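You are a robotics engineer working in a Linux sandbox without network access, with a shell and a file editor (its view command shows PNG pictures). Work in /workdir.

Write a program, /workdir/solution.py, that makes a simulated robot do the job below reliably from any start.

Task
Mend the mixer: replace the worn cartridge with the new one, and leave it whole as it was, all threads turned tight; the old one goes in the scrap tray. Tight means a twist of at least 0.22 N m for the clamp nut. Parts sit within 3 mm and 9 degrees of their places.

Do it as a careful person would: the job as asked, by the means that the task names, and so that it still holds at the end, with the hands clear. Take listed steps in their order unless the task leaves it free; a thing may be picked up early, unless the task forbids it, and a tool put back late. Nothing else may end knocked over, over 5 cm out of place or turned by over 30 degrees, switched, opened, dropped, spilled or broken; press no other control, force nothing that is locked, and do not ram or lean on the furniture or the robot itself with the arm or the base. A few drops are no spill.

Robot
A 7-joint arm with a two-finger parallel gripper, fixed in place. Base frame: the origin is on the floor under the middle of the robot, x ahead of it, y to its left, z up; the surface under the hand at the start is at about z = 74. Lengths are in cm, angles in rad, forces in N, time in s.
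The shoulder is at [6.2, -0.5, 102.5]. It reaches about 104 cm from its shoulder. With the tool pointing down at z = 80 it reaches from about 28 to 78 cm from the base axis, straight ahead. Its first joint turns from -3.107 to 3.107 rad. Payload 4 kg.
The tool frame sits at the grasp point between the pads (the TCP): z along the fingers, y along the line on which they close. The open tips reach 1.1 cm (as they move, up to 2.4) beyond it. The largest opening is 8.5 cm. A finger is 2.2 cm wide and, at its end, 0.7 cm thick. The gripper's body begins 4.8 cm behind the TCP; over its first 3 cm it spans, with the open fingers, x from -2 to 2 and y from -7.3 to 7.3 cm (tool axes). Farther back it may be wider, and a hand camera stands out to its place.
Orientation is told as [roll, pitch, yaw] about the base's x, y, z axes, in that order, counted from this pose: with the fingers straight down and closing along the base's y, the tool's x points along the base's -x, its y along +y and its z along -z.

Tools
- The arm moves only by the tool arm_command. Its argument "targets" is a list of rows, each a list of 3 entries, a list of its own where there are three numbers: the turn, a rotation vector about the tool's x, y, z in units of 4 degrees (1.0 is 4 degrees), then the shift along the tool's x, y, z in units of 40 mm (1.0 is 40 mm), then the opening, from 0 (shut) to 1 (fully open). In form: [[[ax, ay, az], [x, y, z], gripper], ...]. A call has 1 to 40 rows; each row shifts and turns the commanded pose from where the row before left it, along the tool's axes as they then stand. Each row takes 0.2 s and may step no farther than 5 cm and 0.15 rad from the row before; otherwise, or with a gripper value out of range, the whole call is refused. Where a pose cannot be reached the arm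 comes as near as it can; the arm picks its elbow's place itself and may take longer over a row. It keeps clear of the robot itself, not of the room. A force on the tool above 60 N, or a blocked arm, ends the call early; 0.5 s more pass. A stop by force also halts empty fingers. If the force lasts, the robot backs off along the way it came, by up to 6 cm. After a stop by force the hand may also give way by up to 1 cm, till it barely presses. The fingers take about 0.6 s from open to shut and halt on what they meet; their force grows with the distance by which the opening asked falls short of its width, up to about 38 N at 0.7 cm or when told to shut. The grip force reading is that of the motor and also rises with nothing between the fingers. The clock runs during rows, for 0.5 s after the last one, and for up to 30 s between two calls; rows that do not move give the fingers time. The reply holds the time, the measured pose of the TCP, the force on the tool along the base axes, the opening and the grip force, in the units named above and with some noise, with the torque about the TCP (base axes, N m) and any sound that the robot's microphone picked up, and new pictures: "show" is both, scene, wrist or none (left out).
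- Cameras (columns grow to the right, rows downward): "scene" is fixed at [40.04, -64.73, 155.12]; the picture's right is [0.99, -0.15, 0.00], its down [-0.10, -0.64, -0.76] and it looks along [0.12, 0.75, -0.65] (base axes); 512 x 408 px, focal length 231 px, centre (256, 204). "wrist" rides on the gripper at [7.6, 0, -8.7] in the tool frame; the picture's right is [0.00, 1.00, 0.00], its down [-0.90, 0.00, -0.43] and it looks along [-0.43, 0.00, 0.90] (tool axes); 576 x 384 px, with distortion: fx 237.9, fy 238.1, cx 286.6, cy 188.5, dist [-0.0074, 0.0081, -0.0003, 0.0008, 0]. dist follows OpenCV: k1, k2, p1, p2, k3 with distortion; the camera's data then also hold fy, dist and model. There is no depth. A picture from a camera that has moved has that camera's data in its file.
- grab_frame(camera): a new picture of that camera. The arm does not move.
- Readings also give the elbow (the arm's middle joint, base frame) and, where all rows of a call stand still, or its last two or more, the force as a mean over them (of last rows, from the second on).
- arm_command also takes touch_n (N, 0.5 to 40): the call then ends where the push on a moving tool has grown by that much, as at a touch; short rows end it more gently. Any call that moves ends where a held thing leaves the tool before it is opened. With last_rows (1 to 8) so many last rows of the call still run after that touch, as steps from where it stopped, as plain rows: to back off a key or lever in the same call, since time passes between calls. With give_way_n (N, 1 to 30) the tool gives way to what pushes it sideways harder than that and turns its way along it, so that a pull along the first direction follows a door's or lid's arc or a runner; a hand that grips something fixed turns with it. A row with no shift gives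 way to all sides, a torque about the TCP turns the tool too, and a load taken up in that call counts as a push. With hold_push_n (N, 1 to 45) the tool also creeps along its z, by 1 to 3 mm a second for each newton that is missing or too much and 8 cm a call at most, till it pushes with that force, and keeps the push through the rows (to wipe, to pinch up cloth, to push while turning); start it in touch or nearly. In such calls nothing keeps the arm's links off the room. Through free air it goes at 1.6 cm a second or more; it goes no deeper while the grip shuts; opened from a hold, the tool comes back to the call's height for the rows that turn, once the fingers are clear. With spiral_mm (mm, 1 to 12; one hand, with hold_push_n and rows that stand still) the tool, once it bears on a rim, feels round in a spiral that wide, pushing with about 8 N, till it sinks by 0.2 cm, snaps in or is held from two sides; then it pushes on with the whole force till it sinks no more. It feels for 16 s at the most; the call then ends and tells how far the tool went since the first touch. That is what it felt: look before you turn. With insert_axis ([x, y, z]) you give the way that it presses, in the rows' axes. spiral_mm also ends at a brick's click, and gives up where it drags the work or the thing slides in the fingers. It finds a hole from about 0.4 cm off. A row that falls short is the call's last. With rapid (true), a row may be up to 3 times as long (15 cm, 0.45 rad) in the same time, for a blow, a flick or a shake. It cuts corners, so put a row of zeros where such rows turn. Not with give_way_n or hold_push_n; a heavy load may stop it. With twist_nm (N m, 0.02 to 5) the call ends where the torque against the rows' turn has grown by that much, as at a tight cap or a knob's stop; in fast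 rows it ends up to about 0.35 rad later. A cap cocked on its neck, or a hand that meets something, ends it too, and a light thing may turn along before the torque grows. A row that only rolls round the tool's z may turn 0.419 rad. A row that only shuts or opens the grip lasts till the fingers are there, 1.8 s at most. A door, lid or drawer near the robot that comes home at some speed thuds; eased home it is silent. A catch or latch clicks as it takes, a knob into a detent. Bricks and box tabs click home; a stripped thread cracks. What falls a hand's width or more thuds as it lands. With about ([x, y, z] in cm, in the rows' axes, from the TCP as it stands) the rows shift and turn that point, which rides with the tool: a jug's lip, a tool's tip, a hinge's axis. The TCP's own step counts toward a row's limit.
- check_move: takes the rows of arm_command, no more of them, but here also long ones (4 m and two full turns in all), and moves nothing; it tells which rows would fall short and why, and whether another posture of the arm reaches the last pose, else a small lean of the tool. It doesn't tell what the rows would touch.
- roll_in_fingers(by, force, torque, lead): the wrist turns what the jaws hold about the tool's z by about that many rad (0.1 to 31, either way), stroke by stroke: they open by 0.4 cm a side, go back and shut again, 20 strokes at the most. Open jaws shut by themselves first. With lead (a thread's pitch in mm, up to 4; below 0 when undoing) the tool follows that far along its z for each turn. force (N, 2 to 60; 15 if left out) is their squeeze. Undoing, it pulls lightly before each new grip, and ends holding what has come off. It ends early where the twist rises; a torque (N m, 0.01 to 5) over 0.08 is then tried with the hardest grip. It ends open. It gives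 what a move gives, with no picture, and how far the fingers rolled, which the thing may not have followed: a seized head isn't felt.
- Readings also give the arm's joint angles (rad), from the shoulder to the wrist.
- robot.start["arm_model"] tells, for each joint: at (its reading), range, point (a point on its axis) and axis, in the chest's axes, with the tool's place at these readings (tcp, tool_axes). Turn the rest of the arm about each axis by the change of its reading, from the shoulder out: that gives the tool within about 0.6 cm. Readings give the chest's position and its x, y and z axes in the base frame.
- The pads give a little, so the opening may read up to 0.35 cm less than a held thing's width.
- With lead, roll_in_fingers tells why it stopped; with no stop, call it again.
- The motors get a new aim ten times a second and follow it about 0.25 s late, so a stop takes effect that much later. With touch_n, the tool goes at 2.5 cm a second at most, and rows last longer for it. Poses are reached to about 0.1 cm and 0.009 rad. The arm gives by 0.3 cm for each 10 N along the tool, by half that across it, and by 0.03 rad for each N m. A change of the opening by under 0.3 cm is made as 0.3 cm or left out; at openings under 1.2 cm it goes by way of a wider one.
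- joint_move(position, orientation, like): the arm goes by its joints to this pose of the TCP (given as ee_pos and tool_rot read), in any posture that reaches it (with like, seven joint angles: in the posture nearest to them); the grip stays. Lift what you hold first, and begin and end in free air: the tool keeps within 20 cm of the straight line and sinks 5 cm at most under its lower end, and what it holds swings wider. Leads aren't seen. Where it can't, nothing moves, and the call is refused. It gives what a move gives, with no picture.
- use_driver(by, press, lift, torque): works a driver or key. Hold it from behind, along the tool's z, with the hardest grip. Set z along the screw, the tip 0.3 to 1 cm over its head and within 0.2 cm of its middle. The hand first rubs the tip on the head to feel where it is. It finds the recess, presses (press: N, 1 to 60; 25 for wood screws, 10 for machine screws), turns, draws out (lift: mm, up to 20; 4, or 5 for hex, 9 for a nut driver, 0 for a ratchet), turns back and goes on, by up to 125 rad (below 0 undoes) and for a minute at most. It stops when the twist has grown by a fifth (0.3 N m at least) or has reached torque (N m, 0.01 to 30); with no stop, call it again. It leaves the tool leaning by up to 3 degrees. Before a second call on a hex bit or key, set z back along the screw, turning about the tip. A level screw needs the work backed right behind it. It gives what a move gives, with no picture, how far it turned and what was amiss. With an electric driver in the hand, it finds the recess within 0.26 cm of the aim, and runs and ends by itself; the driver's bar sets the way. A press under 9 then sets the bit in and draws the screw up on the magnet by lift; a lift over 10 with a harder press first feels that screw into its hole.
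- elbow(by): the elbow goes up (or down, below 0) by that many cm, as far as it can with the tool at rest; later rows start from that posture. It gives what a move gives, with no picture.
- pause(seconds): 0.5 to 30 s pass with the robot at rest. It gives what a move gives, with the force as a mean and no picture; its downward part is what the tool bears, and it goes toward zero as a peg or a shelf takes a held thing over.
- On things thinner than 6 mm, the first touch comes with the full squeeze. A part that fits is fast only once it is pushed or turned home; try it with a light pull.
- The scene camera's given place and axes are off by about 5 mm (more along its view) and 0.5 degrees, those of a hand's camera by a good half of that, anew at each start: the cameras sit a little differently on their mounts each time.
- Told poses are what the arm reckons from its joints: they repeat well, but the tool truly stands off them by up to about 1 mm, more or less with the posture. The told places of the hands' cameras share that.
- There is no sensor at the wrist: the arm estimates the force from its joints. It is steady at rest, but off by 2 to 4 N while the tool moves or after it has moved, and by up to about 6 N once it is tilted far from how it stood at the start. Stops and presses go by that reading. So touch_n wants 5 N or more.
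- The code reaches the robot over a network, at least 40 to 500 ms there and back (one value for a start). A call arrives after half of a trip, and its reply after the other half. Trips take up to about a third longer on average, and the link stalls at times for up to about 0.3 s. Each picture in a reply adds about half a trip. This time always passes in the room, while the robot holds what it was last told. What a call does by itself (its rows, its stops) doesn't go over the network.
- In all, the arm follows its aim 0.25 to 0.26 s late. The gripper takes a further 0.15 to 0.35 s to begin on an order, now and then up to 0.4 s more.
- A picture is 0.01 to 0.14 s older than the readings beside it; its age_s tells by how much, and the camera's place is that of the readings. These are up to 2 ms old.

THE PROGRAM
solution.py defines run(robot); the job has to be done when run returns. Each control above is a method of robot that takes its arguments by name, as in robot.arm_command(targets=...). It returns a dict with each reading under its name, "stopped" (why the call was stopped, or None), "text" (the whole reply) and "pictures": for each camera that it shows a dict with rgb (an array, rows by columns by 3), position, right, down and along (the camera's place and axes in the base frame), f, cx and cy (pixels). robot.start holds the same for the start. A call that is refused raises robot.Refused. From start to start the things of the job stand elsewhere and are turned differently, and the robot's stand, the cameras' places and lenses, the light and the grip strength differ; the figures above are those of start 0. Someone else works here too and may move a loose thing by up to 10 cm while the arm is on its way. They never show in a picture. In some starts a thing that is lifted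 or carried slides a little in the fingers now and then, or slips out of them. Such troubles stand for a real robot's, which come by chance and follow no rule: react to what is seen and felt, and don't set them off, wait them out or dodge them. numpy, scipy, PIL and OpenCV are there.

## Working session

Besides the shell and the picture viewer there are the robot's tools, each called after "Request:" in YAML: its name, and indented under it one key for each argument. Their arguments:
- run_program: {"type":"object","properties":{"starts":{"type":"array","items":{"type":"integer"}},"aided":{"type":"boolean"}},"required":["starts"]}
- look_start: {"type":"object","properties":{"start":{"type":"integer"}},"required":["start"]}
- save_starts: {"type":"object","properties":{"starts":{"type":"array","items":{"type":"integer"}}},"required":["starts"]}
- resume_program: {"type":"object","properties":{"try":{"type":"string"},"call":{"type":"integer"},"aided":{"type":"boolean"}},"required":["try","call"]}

Start 0 reads:
time_s: 0.0
ee_pos: [40.78, -10.54, 109.98]
tool_rot: [-0.002, -0.002, 0.0]
wrist_force: [0.5, 0.2, 0.3]
wrist_torque: [-0.03, 0.09, 0.01]
width: 8.5
grasp_force: 0.0
joint angles: [0.44, 0.141, 0.869, 1.578, -0.106, 1.471, -2.707]
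elbow: [12.1, 2.01, 144.1]
chest position: [0.01, -0.0, 102.47]
chest axes: [[1.0, 0.0, 0.0], [0.0, 1.0, 0.0], [0.0, 0.0, 1.0]]
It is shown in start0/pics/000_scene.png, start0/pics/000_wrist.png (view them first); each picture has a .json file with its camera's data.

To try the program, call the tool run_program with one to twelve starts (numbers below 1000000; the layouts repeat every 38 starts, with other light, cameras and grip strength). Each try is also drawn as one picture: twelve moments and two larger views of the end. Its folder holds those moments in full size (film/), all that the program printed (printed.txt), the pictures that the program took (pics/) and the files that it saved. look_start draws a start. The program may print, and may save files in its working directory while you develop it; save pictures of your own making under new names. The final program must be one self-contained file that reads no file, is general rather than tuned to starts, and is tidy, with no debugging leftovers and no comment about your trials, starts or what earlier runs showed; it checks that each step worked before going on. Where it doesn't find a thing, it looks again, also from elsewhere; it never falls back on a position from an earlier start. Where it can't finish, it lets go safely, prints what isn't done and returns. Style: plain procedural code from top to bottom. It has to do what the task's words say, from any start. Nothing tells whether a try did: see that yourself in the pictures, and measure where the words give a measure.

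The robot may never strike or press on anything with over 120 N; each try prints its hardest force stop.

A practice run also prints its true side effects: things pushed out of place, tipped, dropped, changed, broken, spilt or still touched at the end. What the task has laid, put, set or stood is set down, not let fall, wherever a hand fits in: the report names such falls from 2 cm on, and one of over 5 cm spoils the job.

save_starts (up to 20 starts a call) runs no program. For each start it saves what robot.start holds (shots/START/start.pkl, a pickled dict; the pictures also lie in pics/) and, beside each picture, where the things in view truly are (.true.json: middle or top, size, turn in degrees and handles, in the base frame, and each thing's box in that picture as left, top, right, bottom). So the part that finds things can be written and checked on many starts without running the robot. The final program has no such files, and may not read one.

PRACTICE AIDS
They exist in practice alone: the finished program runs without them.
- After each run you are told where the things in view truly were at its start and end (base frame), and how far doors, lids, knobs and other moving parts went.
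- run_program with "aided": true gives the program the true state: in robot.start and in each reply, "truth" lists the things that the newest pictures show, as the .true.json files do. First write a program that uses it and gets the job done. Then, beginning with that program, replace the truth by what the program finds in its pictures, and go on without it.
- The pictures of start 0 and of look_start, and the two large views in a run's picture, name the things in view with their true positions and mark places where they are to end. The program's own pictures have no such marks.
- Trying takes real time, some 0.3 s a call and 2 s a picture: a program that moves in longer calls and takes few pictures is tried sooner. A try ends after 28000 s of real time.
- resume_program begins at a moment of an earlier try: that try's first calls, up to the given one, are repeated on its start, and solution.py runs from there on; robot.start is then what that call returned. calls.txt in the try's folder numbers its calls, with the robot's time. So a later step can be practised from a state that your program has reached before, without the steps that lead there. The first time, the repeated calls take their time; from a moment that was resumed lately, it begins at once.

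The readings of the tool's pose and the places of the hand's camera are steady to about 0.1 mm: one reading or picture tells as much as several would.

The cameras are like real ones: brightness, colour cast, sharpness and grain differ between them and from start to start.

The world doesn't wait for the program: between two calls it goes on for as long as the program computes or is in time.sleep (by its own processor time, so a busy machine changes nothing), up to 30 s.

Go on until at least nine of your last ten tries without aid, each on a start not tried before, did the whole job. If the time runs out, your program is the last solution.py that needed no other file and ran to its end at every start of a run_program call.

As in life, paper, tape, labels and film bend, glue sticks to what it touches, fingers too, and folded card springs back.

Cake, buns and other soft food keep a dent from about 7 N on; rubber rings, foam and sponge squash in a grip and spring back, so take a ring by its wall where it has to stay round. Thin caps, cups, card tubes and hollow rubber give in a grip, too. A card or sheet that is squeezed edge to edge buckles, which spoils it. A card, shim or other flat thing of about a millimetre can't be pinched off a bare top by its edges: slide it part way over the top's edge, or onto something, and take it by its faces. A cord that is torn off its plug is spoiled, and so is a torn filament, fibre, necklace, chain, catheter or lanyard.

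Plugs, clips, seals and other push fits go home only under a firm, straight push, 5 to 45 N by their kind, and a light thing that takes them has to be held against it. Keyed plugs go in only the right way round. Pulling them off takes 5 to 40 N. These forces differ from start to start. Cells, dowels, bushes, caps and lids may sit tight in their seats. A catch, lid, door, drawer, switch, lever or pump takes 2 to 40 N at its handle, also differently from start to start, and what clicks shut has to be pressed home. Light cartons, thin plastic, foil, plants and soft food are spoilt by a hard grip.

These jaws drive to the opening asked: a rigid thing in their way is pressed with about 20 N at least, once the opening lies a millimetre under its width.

```bash
cd /workdir; ls -laR . | head -50; cat start0/pics/*.json; nproc; python3 -V
```

```text
.:
total 16
drwxr-xr-x  4 agent agent 4096 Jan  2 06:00 .
drwxr-xr-x 22 root  root  4096 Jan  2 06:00 ..
drwxr-xr-x  2 agent agent 4096 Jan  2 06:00 pics
drwxr-xr-x  3 agent agent 4096 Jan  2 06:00 start0

./pics:
total 8
drwxr-xr-x 2 agent agent 4096 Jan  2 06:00 .
drwxr-xr-x 4 agent agent 4096 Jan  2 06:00 ..

./start0:
total 12
drwxr-xr-x 3 agent agent 4096 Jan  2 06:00 .
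drwxr-xr-x 4 agent agent 4096 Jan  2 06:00 ..
drwxr-xr-x 2 agent agent 4096 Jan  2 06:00 pics

./start0/pics:
total 608
drwxr-xr-x 2 agent agent   4096 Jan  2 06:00 .
drwxr-xr-x 3 agent agent   4096 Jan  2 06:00 ..
-rw-r--r-- 1 agent agent    197 Jan  1  1970 000_scene.json
-rw-r--r-- 1 agent agent 323145 Jan  1  1970 000_scene.png
-rw-r--r-- 1 agent agent    275 Jan  1  1970 000_wrist.json
-rw-r--r-- 1 agent agent 282139 Jan  1  1970 000_wrist.png
{"position": [40.04, -64.73, 155.12], "right": [0.9879, -0.1548, 0.0], "down": [-0.1008, -0.6429, -0.7593], "along": [0.1176, 0.7501, -0.6508], "f": 231.3, "cx": 256.0, "cy": 204.0, "age_s": 0.049}{"position": [33.09, -10.58, 118.62], "right": [0.0011, 1.0, -0.0004], "down": [0.9026, -0.0009, 0.4304], "along": [0.4304, -0.0009, -0.9026], "f": 237.9, "cx": 286.6, "cy": 188.5, "fy": 238.1, "dist": [-0.0074, 0.0081, -0.0003, 0.0008, 0], "model": "radial", "age_s": 0.031}2
Python 3.13.15
```

View /workdir/start0/pics/000_scene.png

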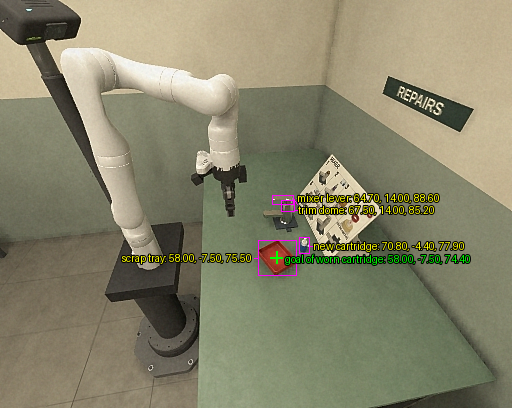

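View /workdir/start0/pics/000_wrist.png

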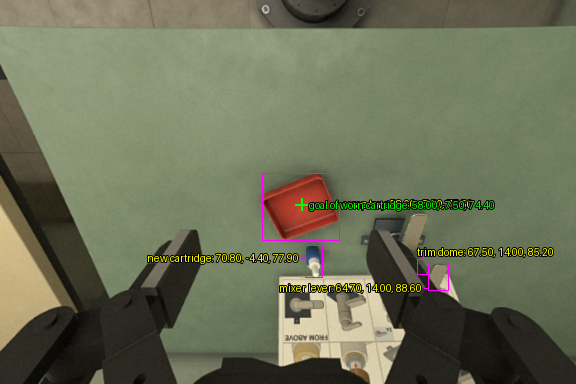

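Request:
save_starts:
  starts: [0,1,2,3,4,5,6,7,8,9,10,11,12,13,14,15,16,17,18,19]

```text
shots/0: start.pkl, pics/000_scene.true.json, pics/000_wrist.true.json
shots/1: start.pkl, pics/000_scene.true.json, pics/000_wrist.true.json
shots/2: start.pkl, pics/000_scene.true.json, pics/000_wrist.true.json
shots/3: start.pkl, pics/000_scene.true.json, pics/000_wrist.true.json
shots/4: start.pkl, pics/000_scene.true.json, pics/000_wrist.true.json
shots/5: start.pkl, pics/000_scene.true.json, pics/000_wrist.true.json
shots/6: start.pkl, pics/000_scene.true.json, pics/000_wrist.true.json
shots/7: start.pkl, pics/000_scene.true.json, pics/000_wrist.true.json
shots/8: start.pkl, pics/000_scene.true.json, pics/000_wrist.true.json
shots/9: start.pkl, pics/000_scene.true.json, pics/000_wrist.true.json
shots/10: start.pkl, pics/000_scene.true.json, pics/000_wrist.true.json
shots/11: start.pkl, pics/000_scene.true.json, pics/000_wrist.true.json
shots/12: start.pkl, pics/000_scene.true.json, pics/000_wrist.true.json
shots/13: start.pkl, pics/000_scene.true.json, pics/000_wrist.true.json
shots/14: start.pkl, pics/000_scene.true.json, pics/000_wrist.true.json
shots/15: start.pkl, pics/000_scene.true.json, pics/000_wrist.true.json
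shots/16: start.pkl, pics/000_scene.true.json, pics/000_wrist.true.json
shots/17: start.pkl, pics/000_scene.true.json, pics/000_wrist.true.json
shots/18: start.pkl, pics/000_scene.true.json, pics/000_wrist.true.json
shots/19: start.pkl, pics/000_scene.true.json, pics/000_wrist.true.json
```

Request:
save_starts:
  starts: [20,21,22,23,24,25,26,27,28,29,30,31,32,33,34,35,36,37]

```text
shots/20: start.pkl, pics/000_scene.true.json, pics/000_wrist.true.json
shots/21: start.pkl, pics/000_scene.true.json, pics/000_wrist.true.json
shots/22: start.pkl, pics/000_scene.true.json, pics/000_wrist.true.json
shots/23: start.pkl, pics/000_scene.true.json, pics/000_wrist.true.json
shots/24: start.pkl, pics/000_scene.true.json, pics/000_wrist.true.json
shots/25: start.pkl, pics/000_scene.true.json, pics/000_wrist.true.json
shots/26: start.pkl, pics/000_scene.true.json, pics/000_wrist.true.json
shots/27: start.pkl, pics/000_scene.true.json, pics/000_wrist.true.json
shots/28: start.pkl, pics/000_scene.true.json, pics/000_wrist.true.json
shots/29: start.pkl, pics/000_scene.true.json, pics/000_wrist.true.json
shots/30: start.pkl, pics/000_scene.true.json, pics/000_wrist.true.json
shots/31: start.pkl, pics/000_scene.true.json, pics/000_wrist.true.json
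shots/32: start.pkl, pics/000_scene.true.json, pics/000_wrist.true.json
shots/33: start.pkl, pics/000_scene.true.json, pics/000_wrist.true.json
shots/34: start.pkl, pics/000_scene.true.json, pics/000_wrist.true.json
shots/35: start.pkl, pics/000_scene.true.json, pics/000_wrist.true.json
shots/36: start.pkl, pics/000_scene.true.json, pics/000_wrist.true.json
shots/37: start.pkl, pics/000_scene.true.json, pics/000_wrist.true.json
```

```bash
cd /workdir; ls -R shots/0; cat shots/0/pics/*.true.json; python3 -c "
import pickle
s=pickle.load(open('shots/0/start.pkl','rb'))
for k,v in s.items():
    if k=='pictures':
        for c,p in v.items(): print(c,{a:(b.shape if a=='rgb' else b) for a,b in p.items()})
    else: print(k,v)
"
```

```text
shots/0:
pics
start.pkl

shots/0/pics:
000_scene.json
000_scene.png
000_scene.true.json
000_wrist.json
000_wrist.png
000_wrist.true.json
{"time_s": 0.0, "things": [{"name": "new cartridge", "centre": [70.8, -4.4, 77.9], "size": [3.5, 3.8, 7.8], "yaw": -120.0, "tilt": 0, "foot_top_z": [74.0, 81.8], "box": [299, 237, 309, 253]}, {"name": "mixer lever", "centre": [64.7, 14.0, 88.6], "size": [4.0, 9.4, 3.5], "yaw": -90.0, "tilt": 3, "foot_top_z": [86.6, 90.7], "box": [272, 195, 293, 204]}, {"name": "trim dome", "centre": [67.5, 14.0, 85.2], "size": [5.5, 5.5, 3.4], "yaw": -90.0, "tilt": 0, "foot_top_z": [83.5, 86.9], "box": [281, 200, 294, 211]}, {"name": "scrap tray", "top": [58.0, -7.5, 74.4], "size": [10.0, 12.0], "yaw": 24.0}, {"name": "scrap tray", "centre": [58.0, -7.5, 75.5], "size": [11.0, 13.0, 3.0], "yaw": 24.0, "tilt": 0, "foot_top_z": [74.0, 77.0], "box": [258, 240, 296, 275]}]}{"time_s": 0.0, "things": [{"name": "new cartridge", "centre": [70.8, -4.4, 77.9], "size": [3.5, 3.8, 7.8], "yaw": -120.0, "tilt": 0, "foot_top_z": [74.0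, 81.8], "box": [305, 245, 322, 277]}, {"name": "mixer lever", "centre": [64.7, 14.0, 88.6], "size": [4.0, 9.4, 3.5], "yaw": -90.0, "tilt": 3, "foot_top_z": [86.6, 90.7], "box": [428, 263, 448, 290]}, {"name": "trim dome", "centre": [67.5, 14.0, 85.2], "size": [5.5, 5.5, 3.4], "yaw": -90.0, "tilt": 0, "foot_top_z": [83.5, 86.9], "box": [417, 259, 429, 274]}, {"name": "scrap tray", "top": [58.0, -7.5, 74.4], "size": [10.0, 12.0], "yaw": 24.0}, {"name": "scrap tray", "centre": [58.0, -7.5, 75.5], "size": [11.0, 13.0, 3.0], "yaw": 24.0, "tilt": 0, "foot_top_z": [74.0, 77.0], "box": [262, 173, 339, 240]}]}stopped None
text time_s: 0.0
ee_pos: [40.78, -10.54, 109.98]
tool_rot: [-0.002, -0.002, 0.0]
wrist_force: [0.5, 0.2, 0.3]
wrist_torque: [-0.03, 0.09, 0.01]
width: 8.5
grasp_force: 0.0
joint angles: [0.44, 0.141, 0.869, 1.578, -0.106, 1.471, -2.707]
elbow: [12.1, 2.01, 144.1]
chest position: [0.01, -0.0, 102.47]
chest axes: [[1.0, 0.0, 0.0], [0.0, 1.0, 0.0], [0.0, 0.0, 1.0]]
time_s 0.0
ee_pos [40.78, -10.54, 109.98]
tool_rot [-0.002, -0.002, 0.0]
wrist_force [0.5, 0.2, 0.3]
wrist_torque [-0.03, 0.09, 0.01]
width 8.5
grasp_force 0.0
joint angles [0.44, 0.141, 0.869, 1.578, -0.106, 1.471, -2.707]
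elbow [12.1, 2.01, 144.1]
chest position [0.01, -0.0, 102.47]
chest axes [[1.0, 0.0, 0.0], [0.0, 1.0, 0.0], [0.0, 0.0, 1.0]]
scene {'position': array([ 40.04, -64.73, 155.12]), 'right': array([ 0.9879, -0.1548,  0.    ]), 'down': array([-0.1008, -0.6429, -0.7593]), 'along': array([ 0.1176,  0.7501, -0.6508]), 'f': 231.3, 'cx': 256.0, 'cy': 204.0, 'age_s': 0.049, 'rgb': (408, 512, 3)}
wrist {'position': array([ 33.09, -10.58, 118.62]), 'right': array([ 1.1e-03,  1.0e+00, -4.0e-04]), 'down': array([ 9.026e-01, -9.000e-04,  4.304e-01]), 'along': array([ 4.304e-01, -9.000e-04, -9.026e-01]), 'f': 237.9, 'cx': 286.6, 'cy': 188.5, 'fy': 238.1, 'dist': array([-0.0074,  0.0081, -0.0003,  0.0008,  0.    ]), 'model': 'radial', 'age_s': 0.031, 'rgb': (384, 576, 3)}
arm_model {'at': [0.44035, 0.14085, 0.86848, 1.5783, -0.10699, 1.47114, -2.70788], 'range': [[-3.05433, 3.05433], [-2.19911, 2.19911], [-3.05433, 3.05433], [0.03491, 2.53073], [-3.05433, 3.05433], [-2.04204, 2.04204], [-3.05433, 3.05433]], 'point': [[6.0, 0.0, -12.84], [6.23, -0.49, 0.0], [9.17, 0.2, 20.83], [12.1, 2.03, 41.59], [31.18, -6.11, 39.48], [40.76, -10.53, 38.44], [40.78, -10.53, 21.69]], 'axis': [[0.0, 0.0, 1.0], [-0.4263, 0.9046, 0.0], [-0.127, -0.0598, -0.9901], [0.4084, 0.9065, -0.1072], [-0.903, 0.4184, 0.0982], [0.4203, 0.9074, -0.0008], [-0.0009, 0.0013, 1.0]], 'slides': [False, False, False, False, False, False, False], 'tcp': [40.79, -10.55, 7.49], 'tool_axes': [[-1.0, 0.0, -0.0009], [0.0, 1.0, -0.0013], [0.0009, -0.0013, -1.0]]}
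```

```bash
cd /workdir; python3 -c "
import pickle,json,cv2,numpy as np
for i in range(38):
    s=pickle.load(open(f'shots/{i}/start.pkl','rb'))
    t=json.load(open(f'shots/{i}/pics/000_scene.true.json'))['things']
    print(i,s['ee_pos'],s['tool_rot'],s['chest position'],s['scene']['position'] if 'scene' in s else s['pictures']['scene']['position'])
    for x in t:
        if 'centre' in x: print('    ',x['name'],x['centre'],x['size'],x['yaw'],x['tilt'],x['foot_top_z'])
ims=[cv2.imread(f'shots/{i}/pics/000_wrist.png') for i in range(38)]
for k in range(0,36,12):
    cv2.imwrite(f'pics/w{k}.png',np.vstack([np.hstack(ims[k+r*3:k+r*3+3]) for r in range(4)]))
ims=[cv2.imread(f'shots/{i}/pics/000_scene.png') for i in range(38)]
for k in range(0,36,12):
    cv2.imwrite(f'pics/s{k}.png',np.vstack([np.hstack([cv2.resize(a,(512,408)) for a in ims[k+r*4:k+r*4+4]]) for r in range(3)]))
"
```

```text
0 [40.78, -10.54, 109.98] [-0.002, -0.002, 0.0] [0.01, -0.0, 102.47] [ 40.04 -64.73 155.12]
     new cartridge [70.8, -4.4, 77.9] [3.5, 3.8, 7.8] -120.0 0 [74.0, 81.8]
     mixer lever [64.7, 14.0, 88.6] [4.0, 9.4, 3.5] -90.0 3 [86.6, 90.7]
     trim dome [67.5, 14.0, 85.2] [5.5, 5.5, 3.4] -90.0 0 [83.5, 86.9]
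     scrap tray [58.0, -7.5, 75.5] [11.0, 13.0, 3.0] 24.0 0 [74.0, 77.0]
1 [33.37, 17.46, 118.65] [0.002, 0.0, 0.003] [-0.0, -0.0, 102.47] [ 40.15 -64.74 139.16]
     new cartridge [60.5, -3.7, 77.9] [3.5, 3.8, 7.8] -151.0 0 [74.0, 81.8]
     mixer lever [64.7, 9.0, 88.6] [4.0, 9.4, 3.5] -90.0 3 [86.6, 90.7]
     trim dome [67.5, 9.0, 85.2] [5.5, 5.5, 3.4] -90.0 0 [83.5, 86.9]
2 [42.93, -16.46, 108.29] [0.0, 0.0, 0.0] [-0.02, -0.02, 102.48] [  5.2   64.82 139.11]
     new cartridge [62.3, -11.0, 77.9] [3.5, 3.8, 7.8] -17.0 0 [74.0, 81.8]
     mixer lever [64.7, 9.0, 88.6] [4.0, 9.4, 3.5] -90.0 3 [86.6, 90.7]
     trim dome [67.5, 9.0, 85.2] [5.5, 5.5, 3.4] -90.0 0 [83.5, 86.9]
     scrap tray [65.5, -21.0, 75.5] [11.0, 13.0, 3.0] -90.0 0 [74.0, 77.0]
3 [37.61, -0.79, 117.64] [0.0, 0.0, 0.0] [-0.0, -0.0, 102.47] [ 39.58 -64.32 154.58]
     new cartridge [51.7, 2.5, 77.9] [3.5, 3.8, 7.8] 108.0 0 [74.0, 81.8]
     mixer lever [59.7, 9.0, 88.6] [4.0, 9.4, 3.5] -90.0 3 [86.6, 90.7]
     trim dome [62.5, 9.0, 85.2] [5.5, 5.5, 3.4] -90.0 0 [83.5, 86.9]
4 [42.23, 10.55, 109.1] [0.0, 0.0, 0.0] [-0.01, -0.0, 102.49] [ 40.04 -64.77 155.09]
     new cartridge [54.3, -20.7, 77.9] [3.5, 3.8, 7.8] 83.0 0 [74.0, 81.8]
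     mixer lever [59.7, 4.0, 88.6] [4.0, 9.4, 3.5] -90.0 3 [86.6, 90.7]
     trim dome [62.5, 4.0, 85.2] [5.5, 5.5, 3.4] -90.0 0 [83.5, 86.9]
5 [25.53, 27.52, 117.89] [-0.002, 0.0, 0.0] [0.0, -0.01, 102.48] [ 40.13 -64.55 139.16]
     new cartridge [64.3, 2.6, 77.9] [3.5, 3.8, 7.8] 164.0 0 [74.0, 81.8]
     mixer lever [59.7, 19.0, 88.6] [4.0, 9.4, 3.5] -90.0 3 [86.6, 90.7]
     trim dome [62.5, 19.0, 85.2] [5.5, 5.5, 3.4] -90.0 0 [83.5, 86.9]
6 [42.73, 16.92, 117.11] [0.002, 0.0, 0.001] [-0.01, 0.0, 102.49] [ 40.15 -64.77 139.13]
     new cartridge [61.7, -12.8, 77.9] [3.5, 3.8, 7.8] 143.0 0 [74.0, 81.8]
     mixer lever [59.7, 4.0, 88.6] [4.0, 9.4, 3.5] -90.0 3 [86.6, 90.7]
     trim dome [62.5, 4.0, 85.2] [5.5, 5.5, 3.4] -90.0 0 [83.5, 86.9]
7 [36.65, -8.64, 119.03] [0.001, -0.002, 0.0] [-0.0, 0.02, 102.48] [ 40.09 -64.74 139.13]
     new cartridge [59.0, -4.3, 77.9] [3.5, 3.8, 7.8] -112.0 0 [74.0, 81.8]
     mixer lever [69.7, 4.0, 88.6] [4.0, 9.4, 3.5] -90.0 3 [86.6, 90.7]
     trim dome [72.5, 4.0, 85.2] [5.5, 5.5, 3.4] -90.0 0 [83.5, 86.9]
8 [23.91, 29.04, 115.93] [0.0, 0.0, 0.0] [-0.01, -0.0, 102.47] [ 40.18 -64.8  155.13]
     new cartridge [75.5, 2.5, 77.9] [3.5, 3.8, 7.8] 91.0 0 [74.0, 81.8]
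     mixer lever [69.7, 19.0, 88.6] [4.0, 9.4, 3.5] -90.0 3 [86.6, 90.7]
     trim dome [72.5, 19.0, 85.2] [5.5, 5.5, 3.4] -90.0 0 [83.5, 86.9]
9 [37.42, 3.96, 117.65] [0.0, 0.0, 0.0] [-0.01, -0.01, 102.49] [ 40.   -64.7  139.16]
     new cartridge [67.9, -10.4, 77.9] [3.5, 3.8, 7.8] 145.0 0 [74.0, 81.8]
     mixer lever [59.7, 4.0, 88.6] [4.0, 9.4, 3.5] -90.0 3 [86.6, 90.7]
     trim dome [62.5, 4.0, 85.2] [5.5, 5.5, 3.4] -90.0 0 [83.5, 86.9]
10 [38.95, -24.49, 111.45] [0.0, 0.0, 0.004] [0.0, 0.02, 102.48] [  5.07  64.7  155.16]
     new cartridge [73.4, 13.8, 77.9] [3.5, 3.8, 7.8] 169.0 0 [74.0, 81.8]
     mixer lever [69.7, 4.0, 88.6] [4.0, 9.4, 3.5] -90.0 3 [86.6, 90.7]
     trim dome [72.5, 4.0, 85.2] [5.5, 5.5, 3.4] -90.0 0 [83.5, 86.9]
     scrap tray [61.6, -15.8, 75.5] [11.0, 13.0, 3.0] 9.0 0 [74.0, 77.0]
11 [42.53, 17.42, 108.06] [0.0, 0.002, 0.002] [0.01, -0.01, 102.49] [ 22.02 -64.74 139.12]
     new cartridge [46.0, 1.2, 77.9] [3.5, 3.8, 7.8] -50.0 0 [74.0, 81.8]
     mixer lever [59.7, 14.0, 88.6] [4.0, 9.4, 3.5] -90.0 3 [86.6, 90.7]
     trim dome [62.5, 14.0, 85.2] [5.5, 5.5, 3.4] -90.0 0 [83.5, 86.9]
12 [36.68, 8.39, 114.55] [0.0, 0.0, 0.0] [-0.01, 0.02, 102.48] [ 21.99  49.71 139.14]
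     new cartridge [63.3, -12.3, 77.9] [3.5, 3.8, 7.8] 132.0 0 [74.0, 81.8]
     mixer lever [69.7, -1.0, 88.6] [4.0, 9.4, 3.5] -90.0 3 [86.6, 90.7]
     trim dome [72.5, -1.0, 85.2] [5.5, 5.5, 3.4] -90.0 0 [83.5, 86.9]
13 [37.65, 1.28, 115.13] [-0.002, -0.003, 0.002] [0.0, 0.0, 102.48] [ 39.89  64.75 139.13]
     new cartridge [53.4, -7.4, 77.9] [3.5, 3.8, 7.8] -58.0 0 [74.0, 81.8]
     mixer lever [59.7, -1.0, 88.6] [4.0, 9.4, 3.5] -90.0 3 [86.6, 90.7]
     trim dome [62.5, -1.0, 85.2] [5.5, 5.5, 3.4] -90.0 0 [83.5, 86.9]
14 [31.4, -33.8, 109.69] [0.0, 0.0, 0.0] [0.01, 0.01, 102.45] [ 39.99 -64.74 139.11]
     new cartridge [65.9, -7.9, 77.9] [3.5, 3.8, 7.8] -32.0 0 [74.0, 81.8]
     mixer lever [59.7, 4.0, 88.6] [4.0, 9.4, 3.5] -90.0 3 [86.6, 90.7]
     trim dome [62.5, 4.0, 85.2] [5.5, 5.5, 3.4] -90.0 0 [83.5, 86.9]
15 [45.69, 5.56, 109.45] [0.0, -0.002, 0.0] [0.01, 0.0, 102.48] [  5.25 -49.8  139.21]
     new cartridge [70.8, -18.7, 77.9] [3.5, 3.8, 7.8] 84.0 0 [74.0, 81.8]
     mixer lever [64.7, 4.0, 88.6] [4.0, 9.4, 3.5] -90.0 3 [86.6, 90.7]
     trim dome [67.5, 4.0, 85.2] [5.5, 5.5, 3.4] -90.0 0 [83.5, 86.9]
     scrap tray [55.8, -11.1, 75.5] [11.0, 13.0, 3.0] 37.0 0 [74.0, 77.0]
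16 [37.45, 3.47, 116.51] [0.0, 0.0, 0.0] [-0.03, -0.01, 102.46] [ 40.08 -64.69 139.2 ]
     new cartridge [53.5, 13.3, 77.9] [3.5, 3.8, 7.8] 97.0 0 [74.0, 81.8]
     mixer lever [64.7, 19.0, 88.6] [4.0, 9.4, 3.5] -90.0 3 [86.6, 90.7]
     trim dome [67.5, 19.0, 85.2] [5.5, 5.5, 3.4] -90.0 0 [83.5, 86.9]
17 [45.89, 3.04, 110.44] [0.0, 0.0, 0.002] [-0.0, 0.03, 102.49] [ 40.06 -64.71 139.16]
     new cartridge [68.6, -16.2, 77.9] [3.5, 3.8, 7.8] -70.0 0 [74.0, 81.8]
     mixer lever [64.7, 4.0, 88.6] [4.0, 9.4, 3.5] -90.0 3 [86.6, 90.7]
     trim dome [67.5, 4.0, 85.2] [5.5, 5.5, 3.4] -90.0 0 [83.5, 86.9]
18 [35.77, 11.7, 119.04] [0.0, 0.0, 0.0] [0.0, 0.0, 102.48] [ 40.14 -64.74 139.16]
     new cartridge [64.5, -8.5, 77.9] [3.5, 3.8, 7.8] 52.0 0 [74.0, 81.8]
     mixer lever [59.7, 4.0, 88.6] [4.0, 9.4, 3.5] -90.0 3 [86.6, 90.7]
     trim dome [62.5, 4.0, 85.2] [5.5, 5.5, 3.4] -90.0 0 [83.5, 86.9]
19 [44.86, 5.04, 110.44] [0.0, -0.002, -0.002] [-0.01, -0.0, 102.48] [  5.25 -64.86 139.13]
     new cartridge [67.1, -8.2, 77.9] [3.5, 3.8, 7.8] -84.0 0 [74.0, 81.8]
     mixer lever [64.7, 4.0, 88.6] [4.0, 9.4, 3.5] -90.0 3 [86.6, 90.7]
     trim dome [67.5, 4.0, 85.2] [5.5, 5.5, 3.4] -90.0 0 [83.5, 86.9]
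20 [16.24, -33.95, 115.29] [0.0, 0.0, 0.0] [0.01, -0.01, 102.48] [ 21.77  49.74 139.27]
     new cartridge [9.0, -48.7, 77.9] [3.5, 3.8, 7.8] -100.0 0 [74.0, 81.8]
     mixer lever [19.0, -54.7, 88.6] [4.0, 9.4, 3.5] 180.0 3 [86.6, 90.7]
     trim dome [19.0, -57.5, 85.2] [5.5, 5.5, 3.4] 180.0 0 [83.5, 86.9]
21 [30.84, 21.51, 117.92] [0.0, 0.002, -0.001] [-0.02, 0.0, 102.49] [ 39.9  -64.77 155.1 ]
     new cartridge [77.0, -4.5, 77.9] [3.5, 3.8, 7.8] 147.0 0 [74.0, 81.8]
     mixer lever [59.7, 4.0, 88.6] [4.0, 9.4, 3.5] -90.0 3 [86.6, 90.7]
     trim dome [62.5, 4.0, 85.2] [5.5, 5.5, 3.4] -90.0 0 [83.5, 86.9]
22 [39.63, 23.38, 116.68] [0.0, 0.0, -0.004] [-0.0, 0.0, 102.48] [ 39.95 -64.68 155.2 ]
     new cartridge [61.4, 12.4, 77.9] [3.5, 3.8, 7.8] 102.0 0 [74.0, 81.8]
     mixer lever [69.7, 19.0, 88.6] [4.0, 9.4, 3.5] -90.0 3 [86.6, 90.7]
     trim dome [72.5, 19.0, 85.2] [5.5, 5.5, 3.4] -90.0 0 [83.5, 86.9]
23 [41.93, 18.85, 118.19] [0.0, 0.0, 0.002] [0.03, 0.01, 102.47] [ 40.19 -64.75 139.19]
     new cartridge [71.7, -1.0, 77.9] [3.5, 3.8, 7.8] 87.0 0 [74.0, 81.8]
     mixer lever [69.7, 9.0, 88.6] [4.0, 9.4, 3.5] -90.0 3 [86.6, 90.7]
     trim dome [72.5, 9.0, 85.2] [5.5, 5.5, 3.4] -90.0 0 [83.5, 86.9]
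24 [45.14, -8.76, 109.41] [0.0, 0.0, 0.0] [0.01, 0.0, 102.48] [ 39.93  49.83 155.04]
     new cartridge [61.4, -17.2, 77.9] [3.5, 3.8, 7.8] -131.0 0 [74.0, 81.8]
     mixer lever [64.7, -1.0, 88.6] [4.0, 9.4, 3.5] -90.0 3 [86.6, 90.7]
     trim dome [67.5, -1.0, 85.2] [5.5, 5.5, 3.4] -90.0 0 [83.5, 86.9]
25 [1.48, -37.59, 117.38] [0.0, 0.0, 0.0] [-0.0, -0.02, 102.48] [ 39.82 -64.99 155.05]
     new cartridge [49.1, -47.5, 77.9] [3.5, 3.8, 7.8] 135.0 0 [74.0, 81.8]
     mixer lever [38.0, -53.6, 88.6] [4.0, 9.4, 3.5] -135.0 3 [86.6, 90.7]
     trim dome [40.0, -55.5, 85.2] [5.5, 5.5, 3.4] -135.0 0 [83.5, 86.9]
26 [36.91, -7.12, 117.09] [0.0, 0.0, 0.0] [-0.02, 0.0, 102.47] [ 40.05 -64.72 139.13]
     new cartridge [63.1, 4.8, 77.9] [3.5, 3.8, 7.8] -141.0 0 [74.0, 81.8]
     mixer lever [69.7, 9.0, 88.6] [4.0, 9.4, 3.5] -90.0 3 [86.6, 90.7]
     trim dome [72.5, 9.0, 85.2] [5.5, 5.5, 3.4] -90.0 0 [83.5, 86.9]
27 [35.89, -26.4, 118.63] [0.0, 0.0, 0.0] [-0.0, -0.01, 102.5] [ 39.93 -64.83 155.05]
     new cartridge [60.8, 0.6, 77.9] [3.5, 3.8, 7.8] 57.0 0 [74.0, 81.8]
     mixer lever [59.7, 14.0, 88.6] [4.0, 9.4, 3.5] -90.0 3 [86.6, 90.7]
     trim dome [62.5, 14.0, 85.2] [5.5, 5.5, 3.4] -90.0 0 [83.5, 86.9]
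28 [37.08, -6.41, 115.31] [0.0, 0.0, 0.0] [0.02, -0.02, 102.48] [ 40.12 -64.74 139.13]
     new cartridge [57.3, -5.6, 77.9] [3.5, 3.8, 7.8] -6.0 0 [74.0, 81.8]
     mixer lever [64.7, 4.0, 88.6] [4.0, 9.4, 3.5] -90.0 3 [86.6, 90.7]
     trim dome [67.5, 4.0, 85.2] [5.5, 5.5, 3.4] -90.0 0 [83.5, 86.9]
29 [28.92, -24.03, 118.8] [0.0, 0.0, 0.0] [-0.01, -0.0, 102.49] [ 39.91 -64.75 139.12]
     new cartridge [51.1, -9.3, 77.9] [3.5, 3.8, 7.8] 87.0 0 [74.0, 81.8]
     mixer lever [64.7, -1.0, 88.6] [4.0, 9.4, 3.5] -90.0 3 [86.6, 90.7]
     trim dome [67.5, -1.0, 85.2] [5.5, 5.5, 3.4] -90.0 0 [83.5, 86.9]
30 [37.22, 5.77, 117.75] [0.0, 0.0, -0.002] [0.01, -0.0, 102.47] [ 40.05 -64.68 139.19]
     new cartridge [41.4, -13.4, 77.9] [3.5, 3.8, 7.8] -29.0 0 [74.0, 81.8]
     mixer lever [59.7, 4.0, 88.6] [4.0, 9.4, 3.5] -90.0 3 [86.6, 90.7]
     trim dome [62.5, 4.0, 85.2] [5.5, 5.5, 3.4] -90.0 0 [83.5, 86.9]
31 [37.59, -1.17, 117.31] [0.0, 0.0, 0.0] [-0.02, -0.01, 102.5] [ 22.26 -64.79 139.25]
     new cartridge [48.2, 6.7, 77.9] [3.5, 3.8, 7.8] -16.0 0 [74.0, 81.8]
     mixer lever [59.7, 14.0, 88.6] [4.0, 9.4, 3.5] -90.0 3 [86.6, 90.7]
     trim dome [62.5, 14.0, 85.2] [5.5, 5.5, 3.4] -90.0 0 [83.5, 86.9]
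32 [38.38, -20.09, 116.99] [0.0, 0.0, 0.0] [0.0, 0.0, 102.49] [  5.28 -64.89 139.17]
     new cartridge [61.8, -19.6, 77.9] [3.5, 3.8, 7.8] -106.0 0 [74.0, 81.8]
     mixer lever [59.7, -1.0, 88.6] [4.0, 9.4, 3.5] -90.0 3 [86.6, 90.7]
     trim dome [62.5, -1.0, 85.2] [5.5, 5.5, 3.4] -90.0 0 [83.5, 86.9]
33 [40.78, -17.19, 112.88] [0.0, 0.002, 0.004] [-0.01, 0.02, 102.48] [ 40.18 -64.81 139.11]
     new cartridge [76.3, 8.4, 77.9] [3.5, 3.8, 7.8] -145.0 0 [74.0, 81.8]
     mixer lever [64.7, 4.0, 88.6] [4.0, 9.4, 3.5] -90.0 3 [86.6, 90.7]
     trim dome [67.5, 4.0, 85.2] [5.5, 5.5, 3.4] -90.0 0 [83.5, 86.9]
34 [44.39, 6.29, 109.06] [0.002, -0.002, 0.0] [-0.0, -0.01, 102.48] [ 40.12 -64.73 139.16]
     new cartridge [71.2, -9.6, 77.9] [3.5, 3.8, 7.8] 136.0 0 [74.0, 81.8]
     mixer lever [69.7, 9.0, 88.6] [4.0, 9.4, 3.5] -90.0 3 [86.6, 90.7]
     trim dome [72.5, 9.0, 85.2] [5.5, 5.5, 3.4] -90.0 0 [83.5, 86.9]
35 [23.35, -29.48, 117.31] [0.0, 0.0, 0.002] [0.0, 0.0, 102.49] [  5.27 -64.84 139.19]
     new cartridge [78.4, -9.8, 77.9] [3.5, 3.8, 7.8] -162.0 0 [74.0, 81.8]
     mixer lever [69.7, -1.0, 88.6] [4.0, 9.4, 3.5] -90.0 3 [86.6, 90.7]
     trim dome [72.5, -1.0, 85.2] [5.5, 5.5, 3.4] -90.0 0 [83.5, 86.9]
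36 [35.8, 28.88, 117.05] [0.0, 0.0, 0.0] [-0.0, -0.0, 102.47] [ 40.18 -64.75 139.17]
     new cartridge [49.1, -1.7, 77.9] [3.5, 3.8, 7.8] -147.0 0 [74.0, 81.8]
     mixer lever [59.7, 9.0, 88.6] [4.0, 9.4, 3.5] -90.0 3 [86.6, 90.7]
     trim dome [62.5, 9.0, 85.2] [5.5, 5.5, 3.4] -90.0 0 [83.5, 86.9]
37 [37.37, 4.67, 113.3] [0.004, 0.0, -0.002] [-0.0, -0.0, 102.49] [  5.29 -49.82 139.25]
     new cartridge [72.2, -10.1, 77.9] [3.5, 3.8, 7.8] 9.0 0 [74.0, 81.8]
     mixer lever [64.7, 4.0, 88.6] [4.0, 9.4, 3.5] -90.0 3 [86.6, 90.7]
     trim dome [67.5, 4.0, 85.2] [5.5, 5.5, 3.4] -90.0 0 [83.5, 86.9]
```

View /workdir/pics/w0.png

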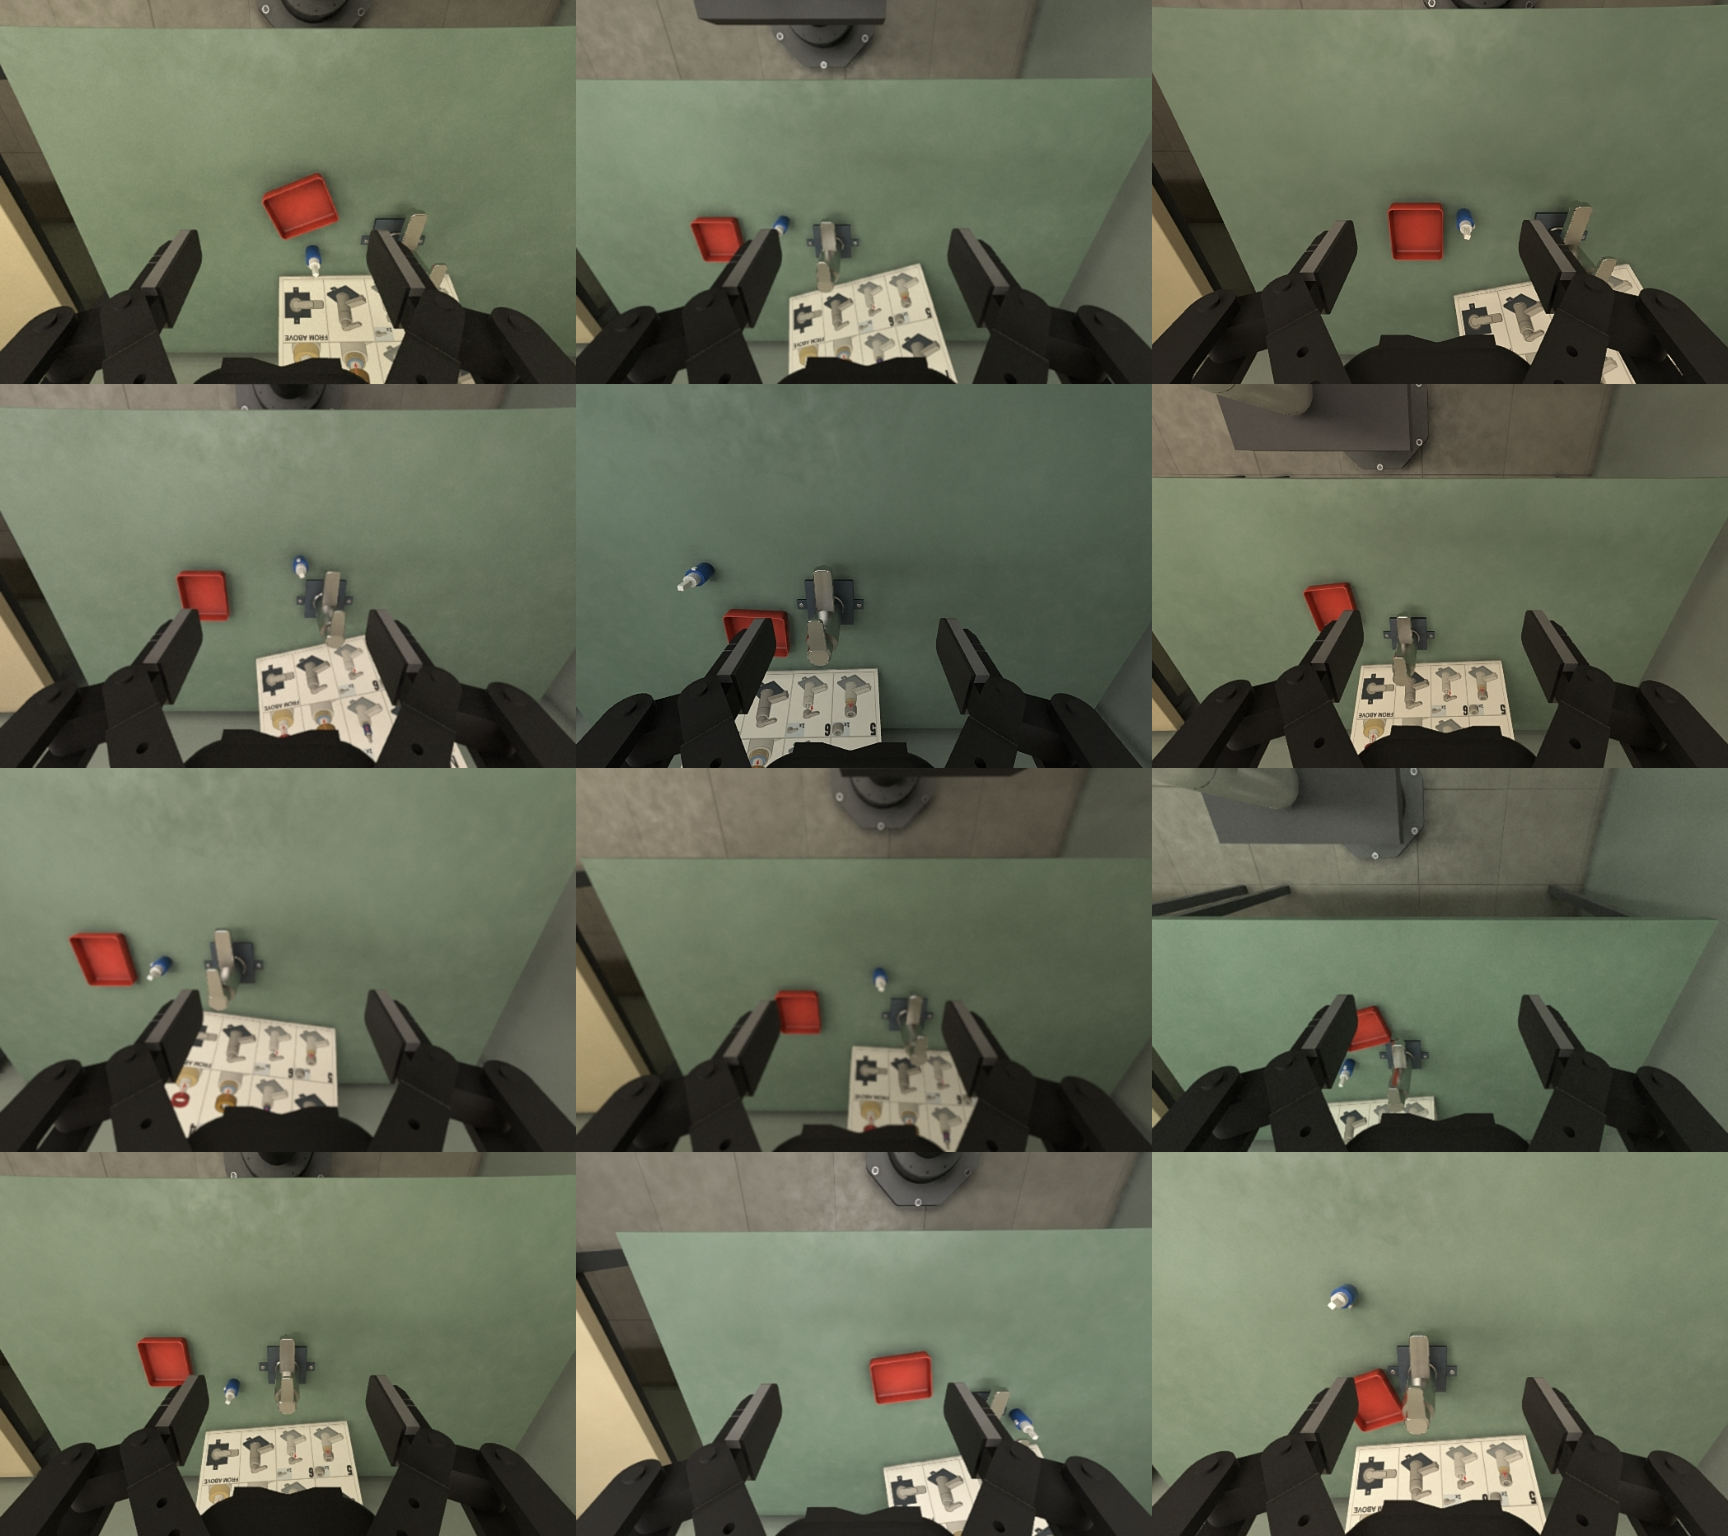

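View /workdir/pics/s0.png

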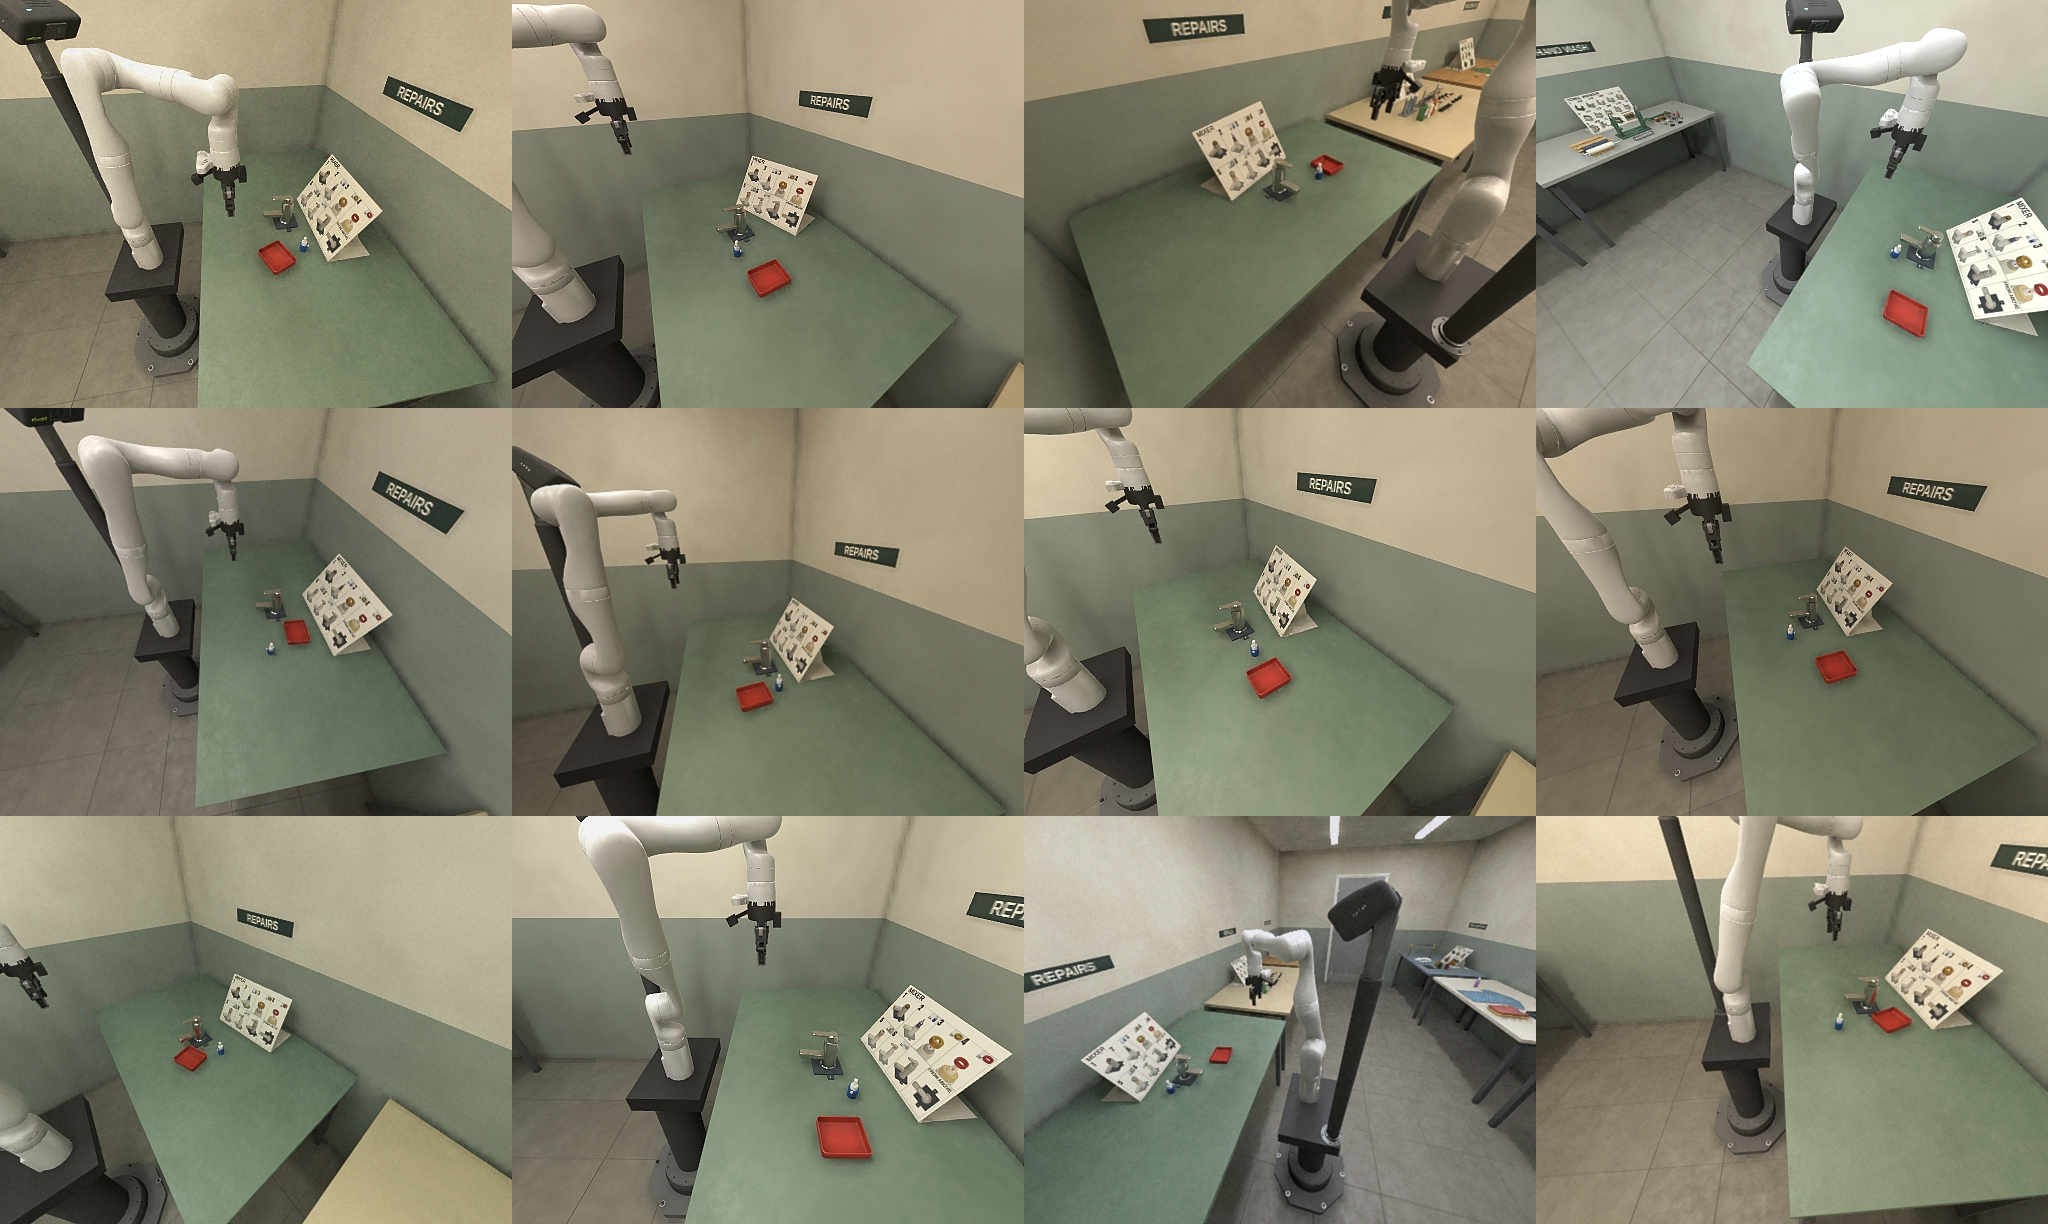

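```bash
mkdir -p /workdir/dev; cd /workdir; cat > dev/lib.py <<'EOF'
import numpy as np, cv2, json, pickle, time
from scipy.spatial.transform import Rotation as Rot
R0=np.diag([-1.,1.,-1.])
def rot_of(r): return Rot.from_euler('xyz',r['tool_rot']).as_matrix()@R0
def down(yaw,pitch=0,roll=0): return Rot.from_euler('xyz',[roll,pitch,yaw]).as_matrix()@R0
class S: pass
def init(robot):
    S.robot=robot; S.r=robot.start; S.g=min(1,robot.start['width']/8.5); S.n=0
def note(r,tag=''):
    S.r=r
    print(tag,'t',r['time_s'],'p',r['ee_pos'],'rot',r['tool_rot'],'F',r['wrist_force'],'T',r['wrist_torque'],'w',r['width'],'gf',r['grasp_force'],'stop',r['stopped'])
    extra=[l for l in r['text'].split('\n') if l.split(':')[0] not in ('time_s','ee_pos','tool_rot','wrist_force','wrist_torque','width','grasp_force','joint angles','elbow','chest position','chest axes')]
    if extra: print('     ',extra)
    return r
def rows_to(p0,Ra,p1,Rb,g,step=4.0,turn=0.14):
    rv=Rot.from_matrix(Ra.T@Rb).as_rotvec()
    n=int(max(1,np.ceil(np.linalg.norm(p1-p0)/step),np.ceil(np.linalg.norm(rv)/turn)))
    rows=[];R=Ra
    for i in range(n):
        rows.append([list(np.degrees(rv/n)/4),list(R.T@(p1-p0)/n/4),g])
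        R=R@Rot.from_rotvec(rv/n).as_matrix()
    return rows
def move(p=None,R=None,g=None,step=4.0,turn=0.14,tag='move',hold=0,**kw):
    p0=np.array(S.r['ee_pos']);Ra=rot_of(S.r)
    if g is not None: S.g=g
    p=p0 if p is None else np.array(p,float)
    R=Ra if R is None else R
    rows=rows_to(p0,Ra,p,R,S.g,step,turn)+[[[0,0,0],[0,0,0],S.g]]*hold
    while rows:
        r=note(S.robot.arm_command(targets=rows[:40],**kw),tag); rows=rows[40:]
        if r['stopped']: break
    return r
CAM=np.array([7.6,0,-8.7])
def look_pose(target,dist,yaw,tilt):
    """camera looks at target, from dist, tilt from straight down toward yaw heading"""
    R=down(yaw,-(tilt-np.arctan2(.43,.9)))
    al=R@np.array([-.43,0,.903])
    c=np.array(target)-al*dist
    return c-R@CAM,R
def snap(name,cam='wrist'):
    r=S.robot.grab_frame(camera=cam)
    p=r['pictures'][cam]
    d=dict(p); d['truth']=r.get('truth'); d['ee_pos']=r.get('ee_pos'); d['tool_rot']=r.get('tool_rot'); d['width']=r.get('width')
    pickle.dump(d,open(name+'.pkl','wb'))
    cv2.imwrite(name+'.png',p['rgb'][...,::-1])
    return r
EOF
cat > dev/e1.py <<'EOF'
def run(robot):
    init(robot)
    print(robot.start.get('truth'))
    M=np.array([62.5,4,85.])
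    for i,(t,d,yaw,tilt) in enumerate([([88,0,88],35,0,0.9),([88,0,88],25,0,0.9)]):
        p,R=look_pose(t,d,yaw,tilt); move(p,R,1); snap(f'board{i}')
    move([50,4,112],down(0))
    for i,(t,d,yaw,tilt) in enumerate([(M,22,0,0.45),(M,22,0,1.0),(M,22,0.8,1.0),(M,22,1.57,1.0)]):
        p,R=look_pose(t,d,yaw,tilt); move(p,R,1); r=snap(f'mix{i}')
    print(r.keys(), r.get('truth'))
EOF
cat dev/lib.py dev/e1.py > solution.py
```

```text
(no output)
```

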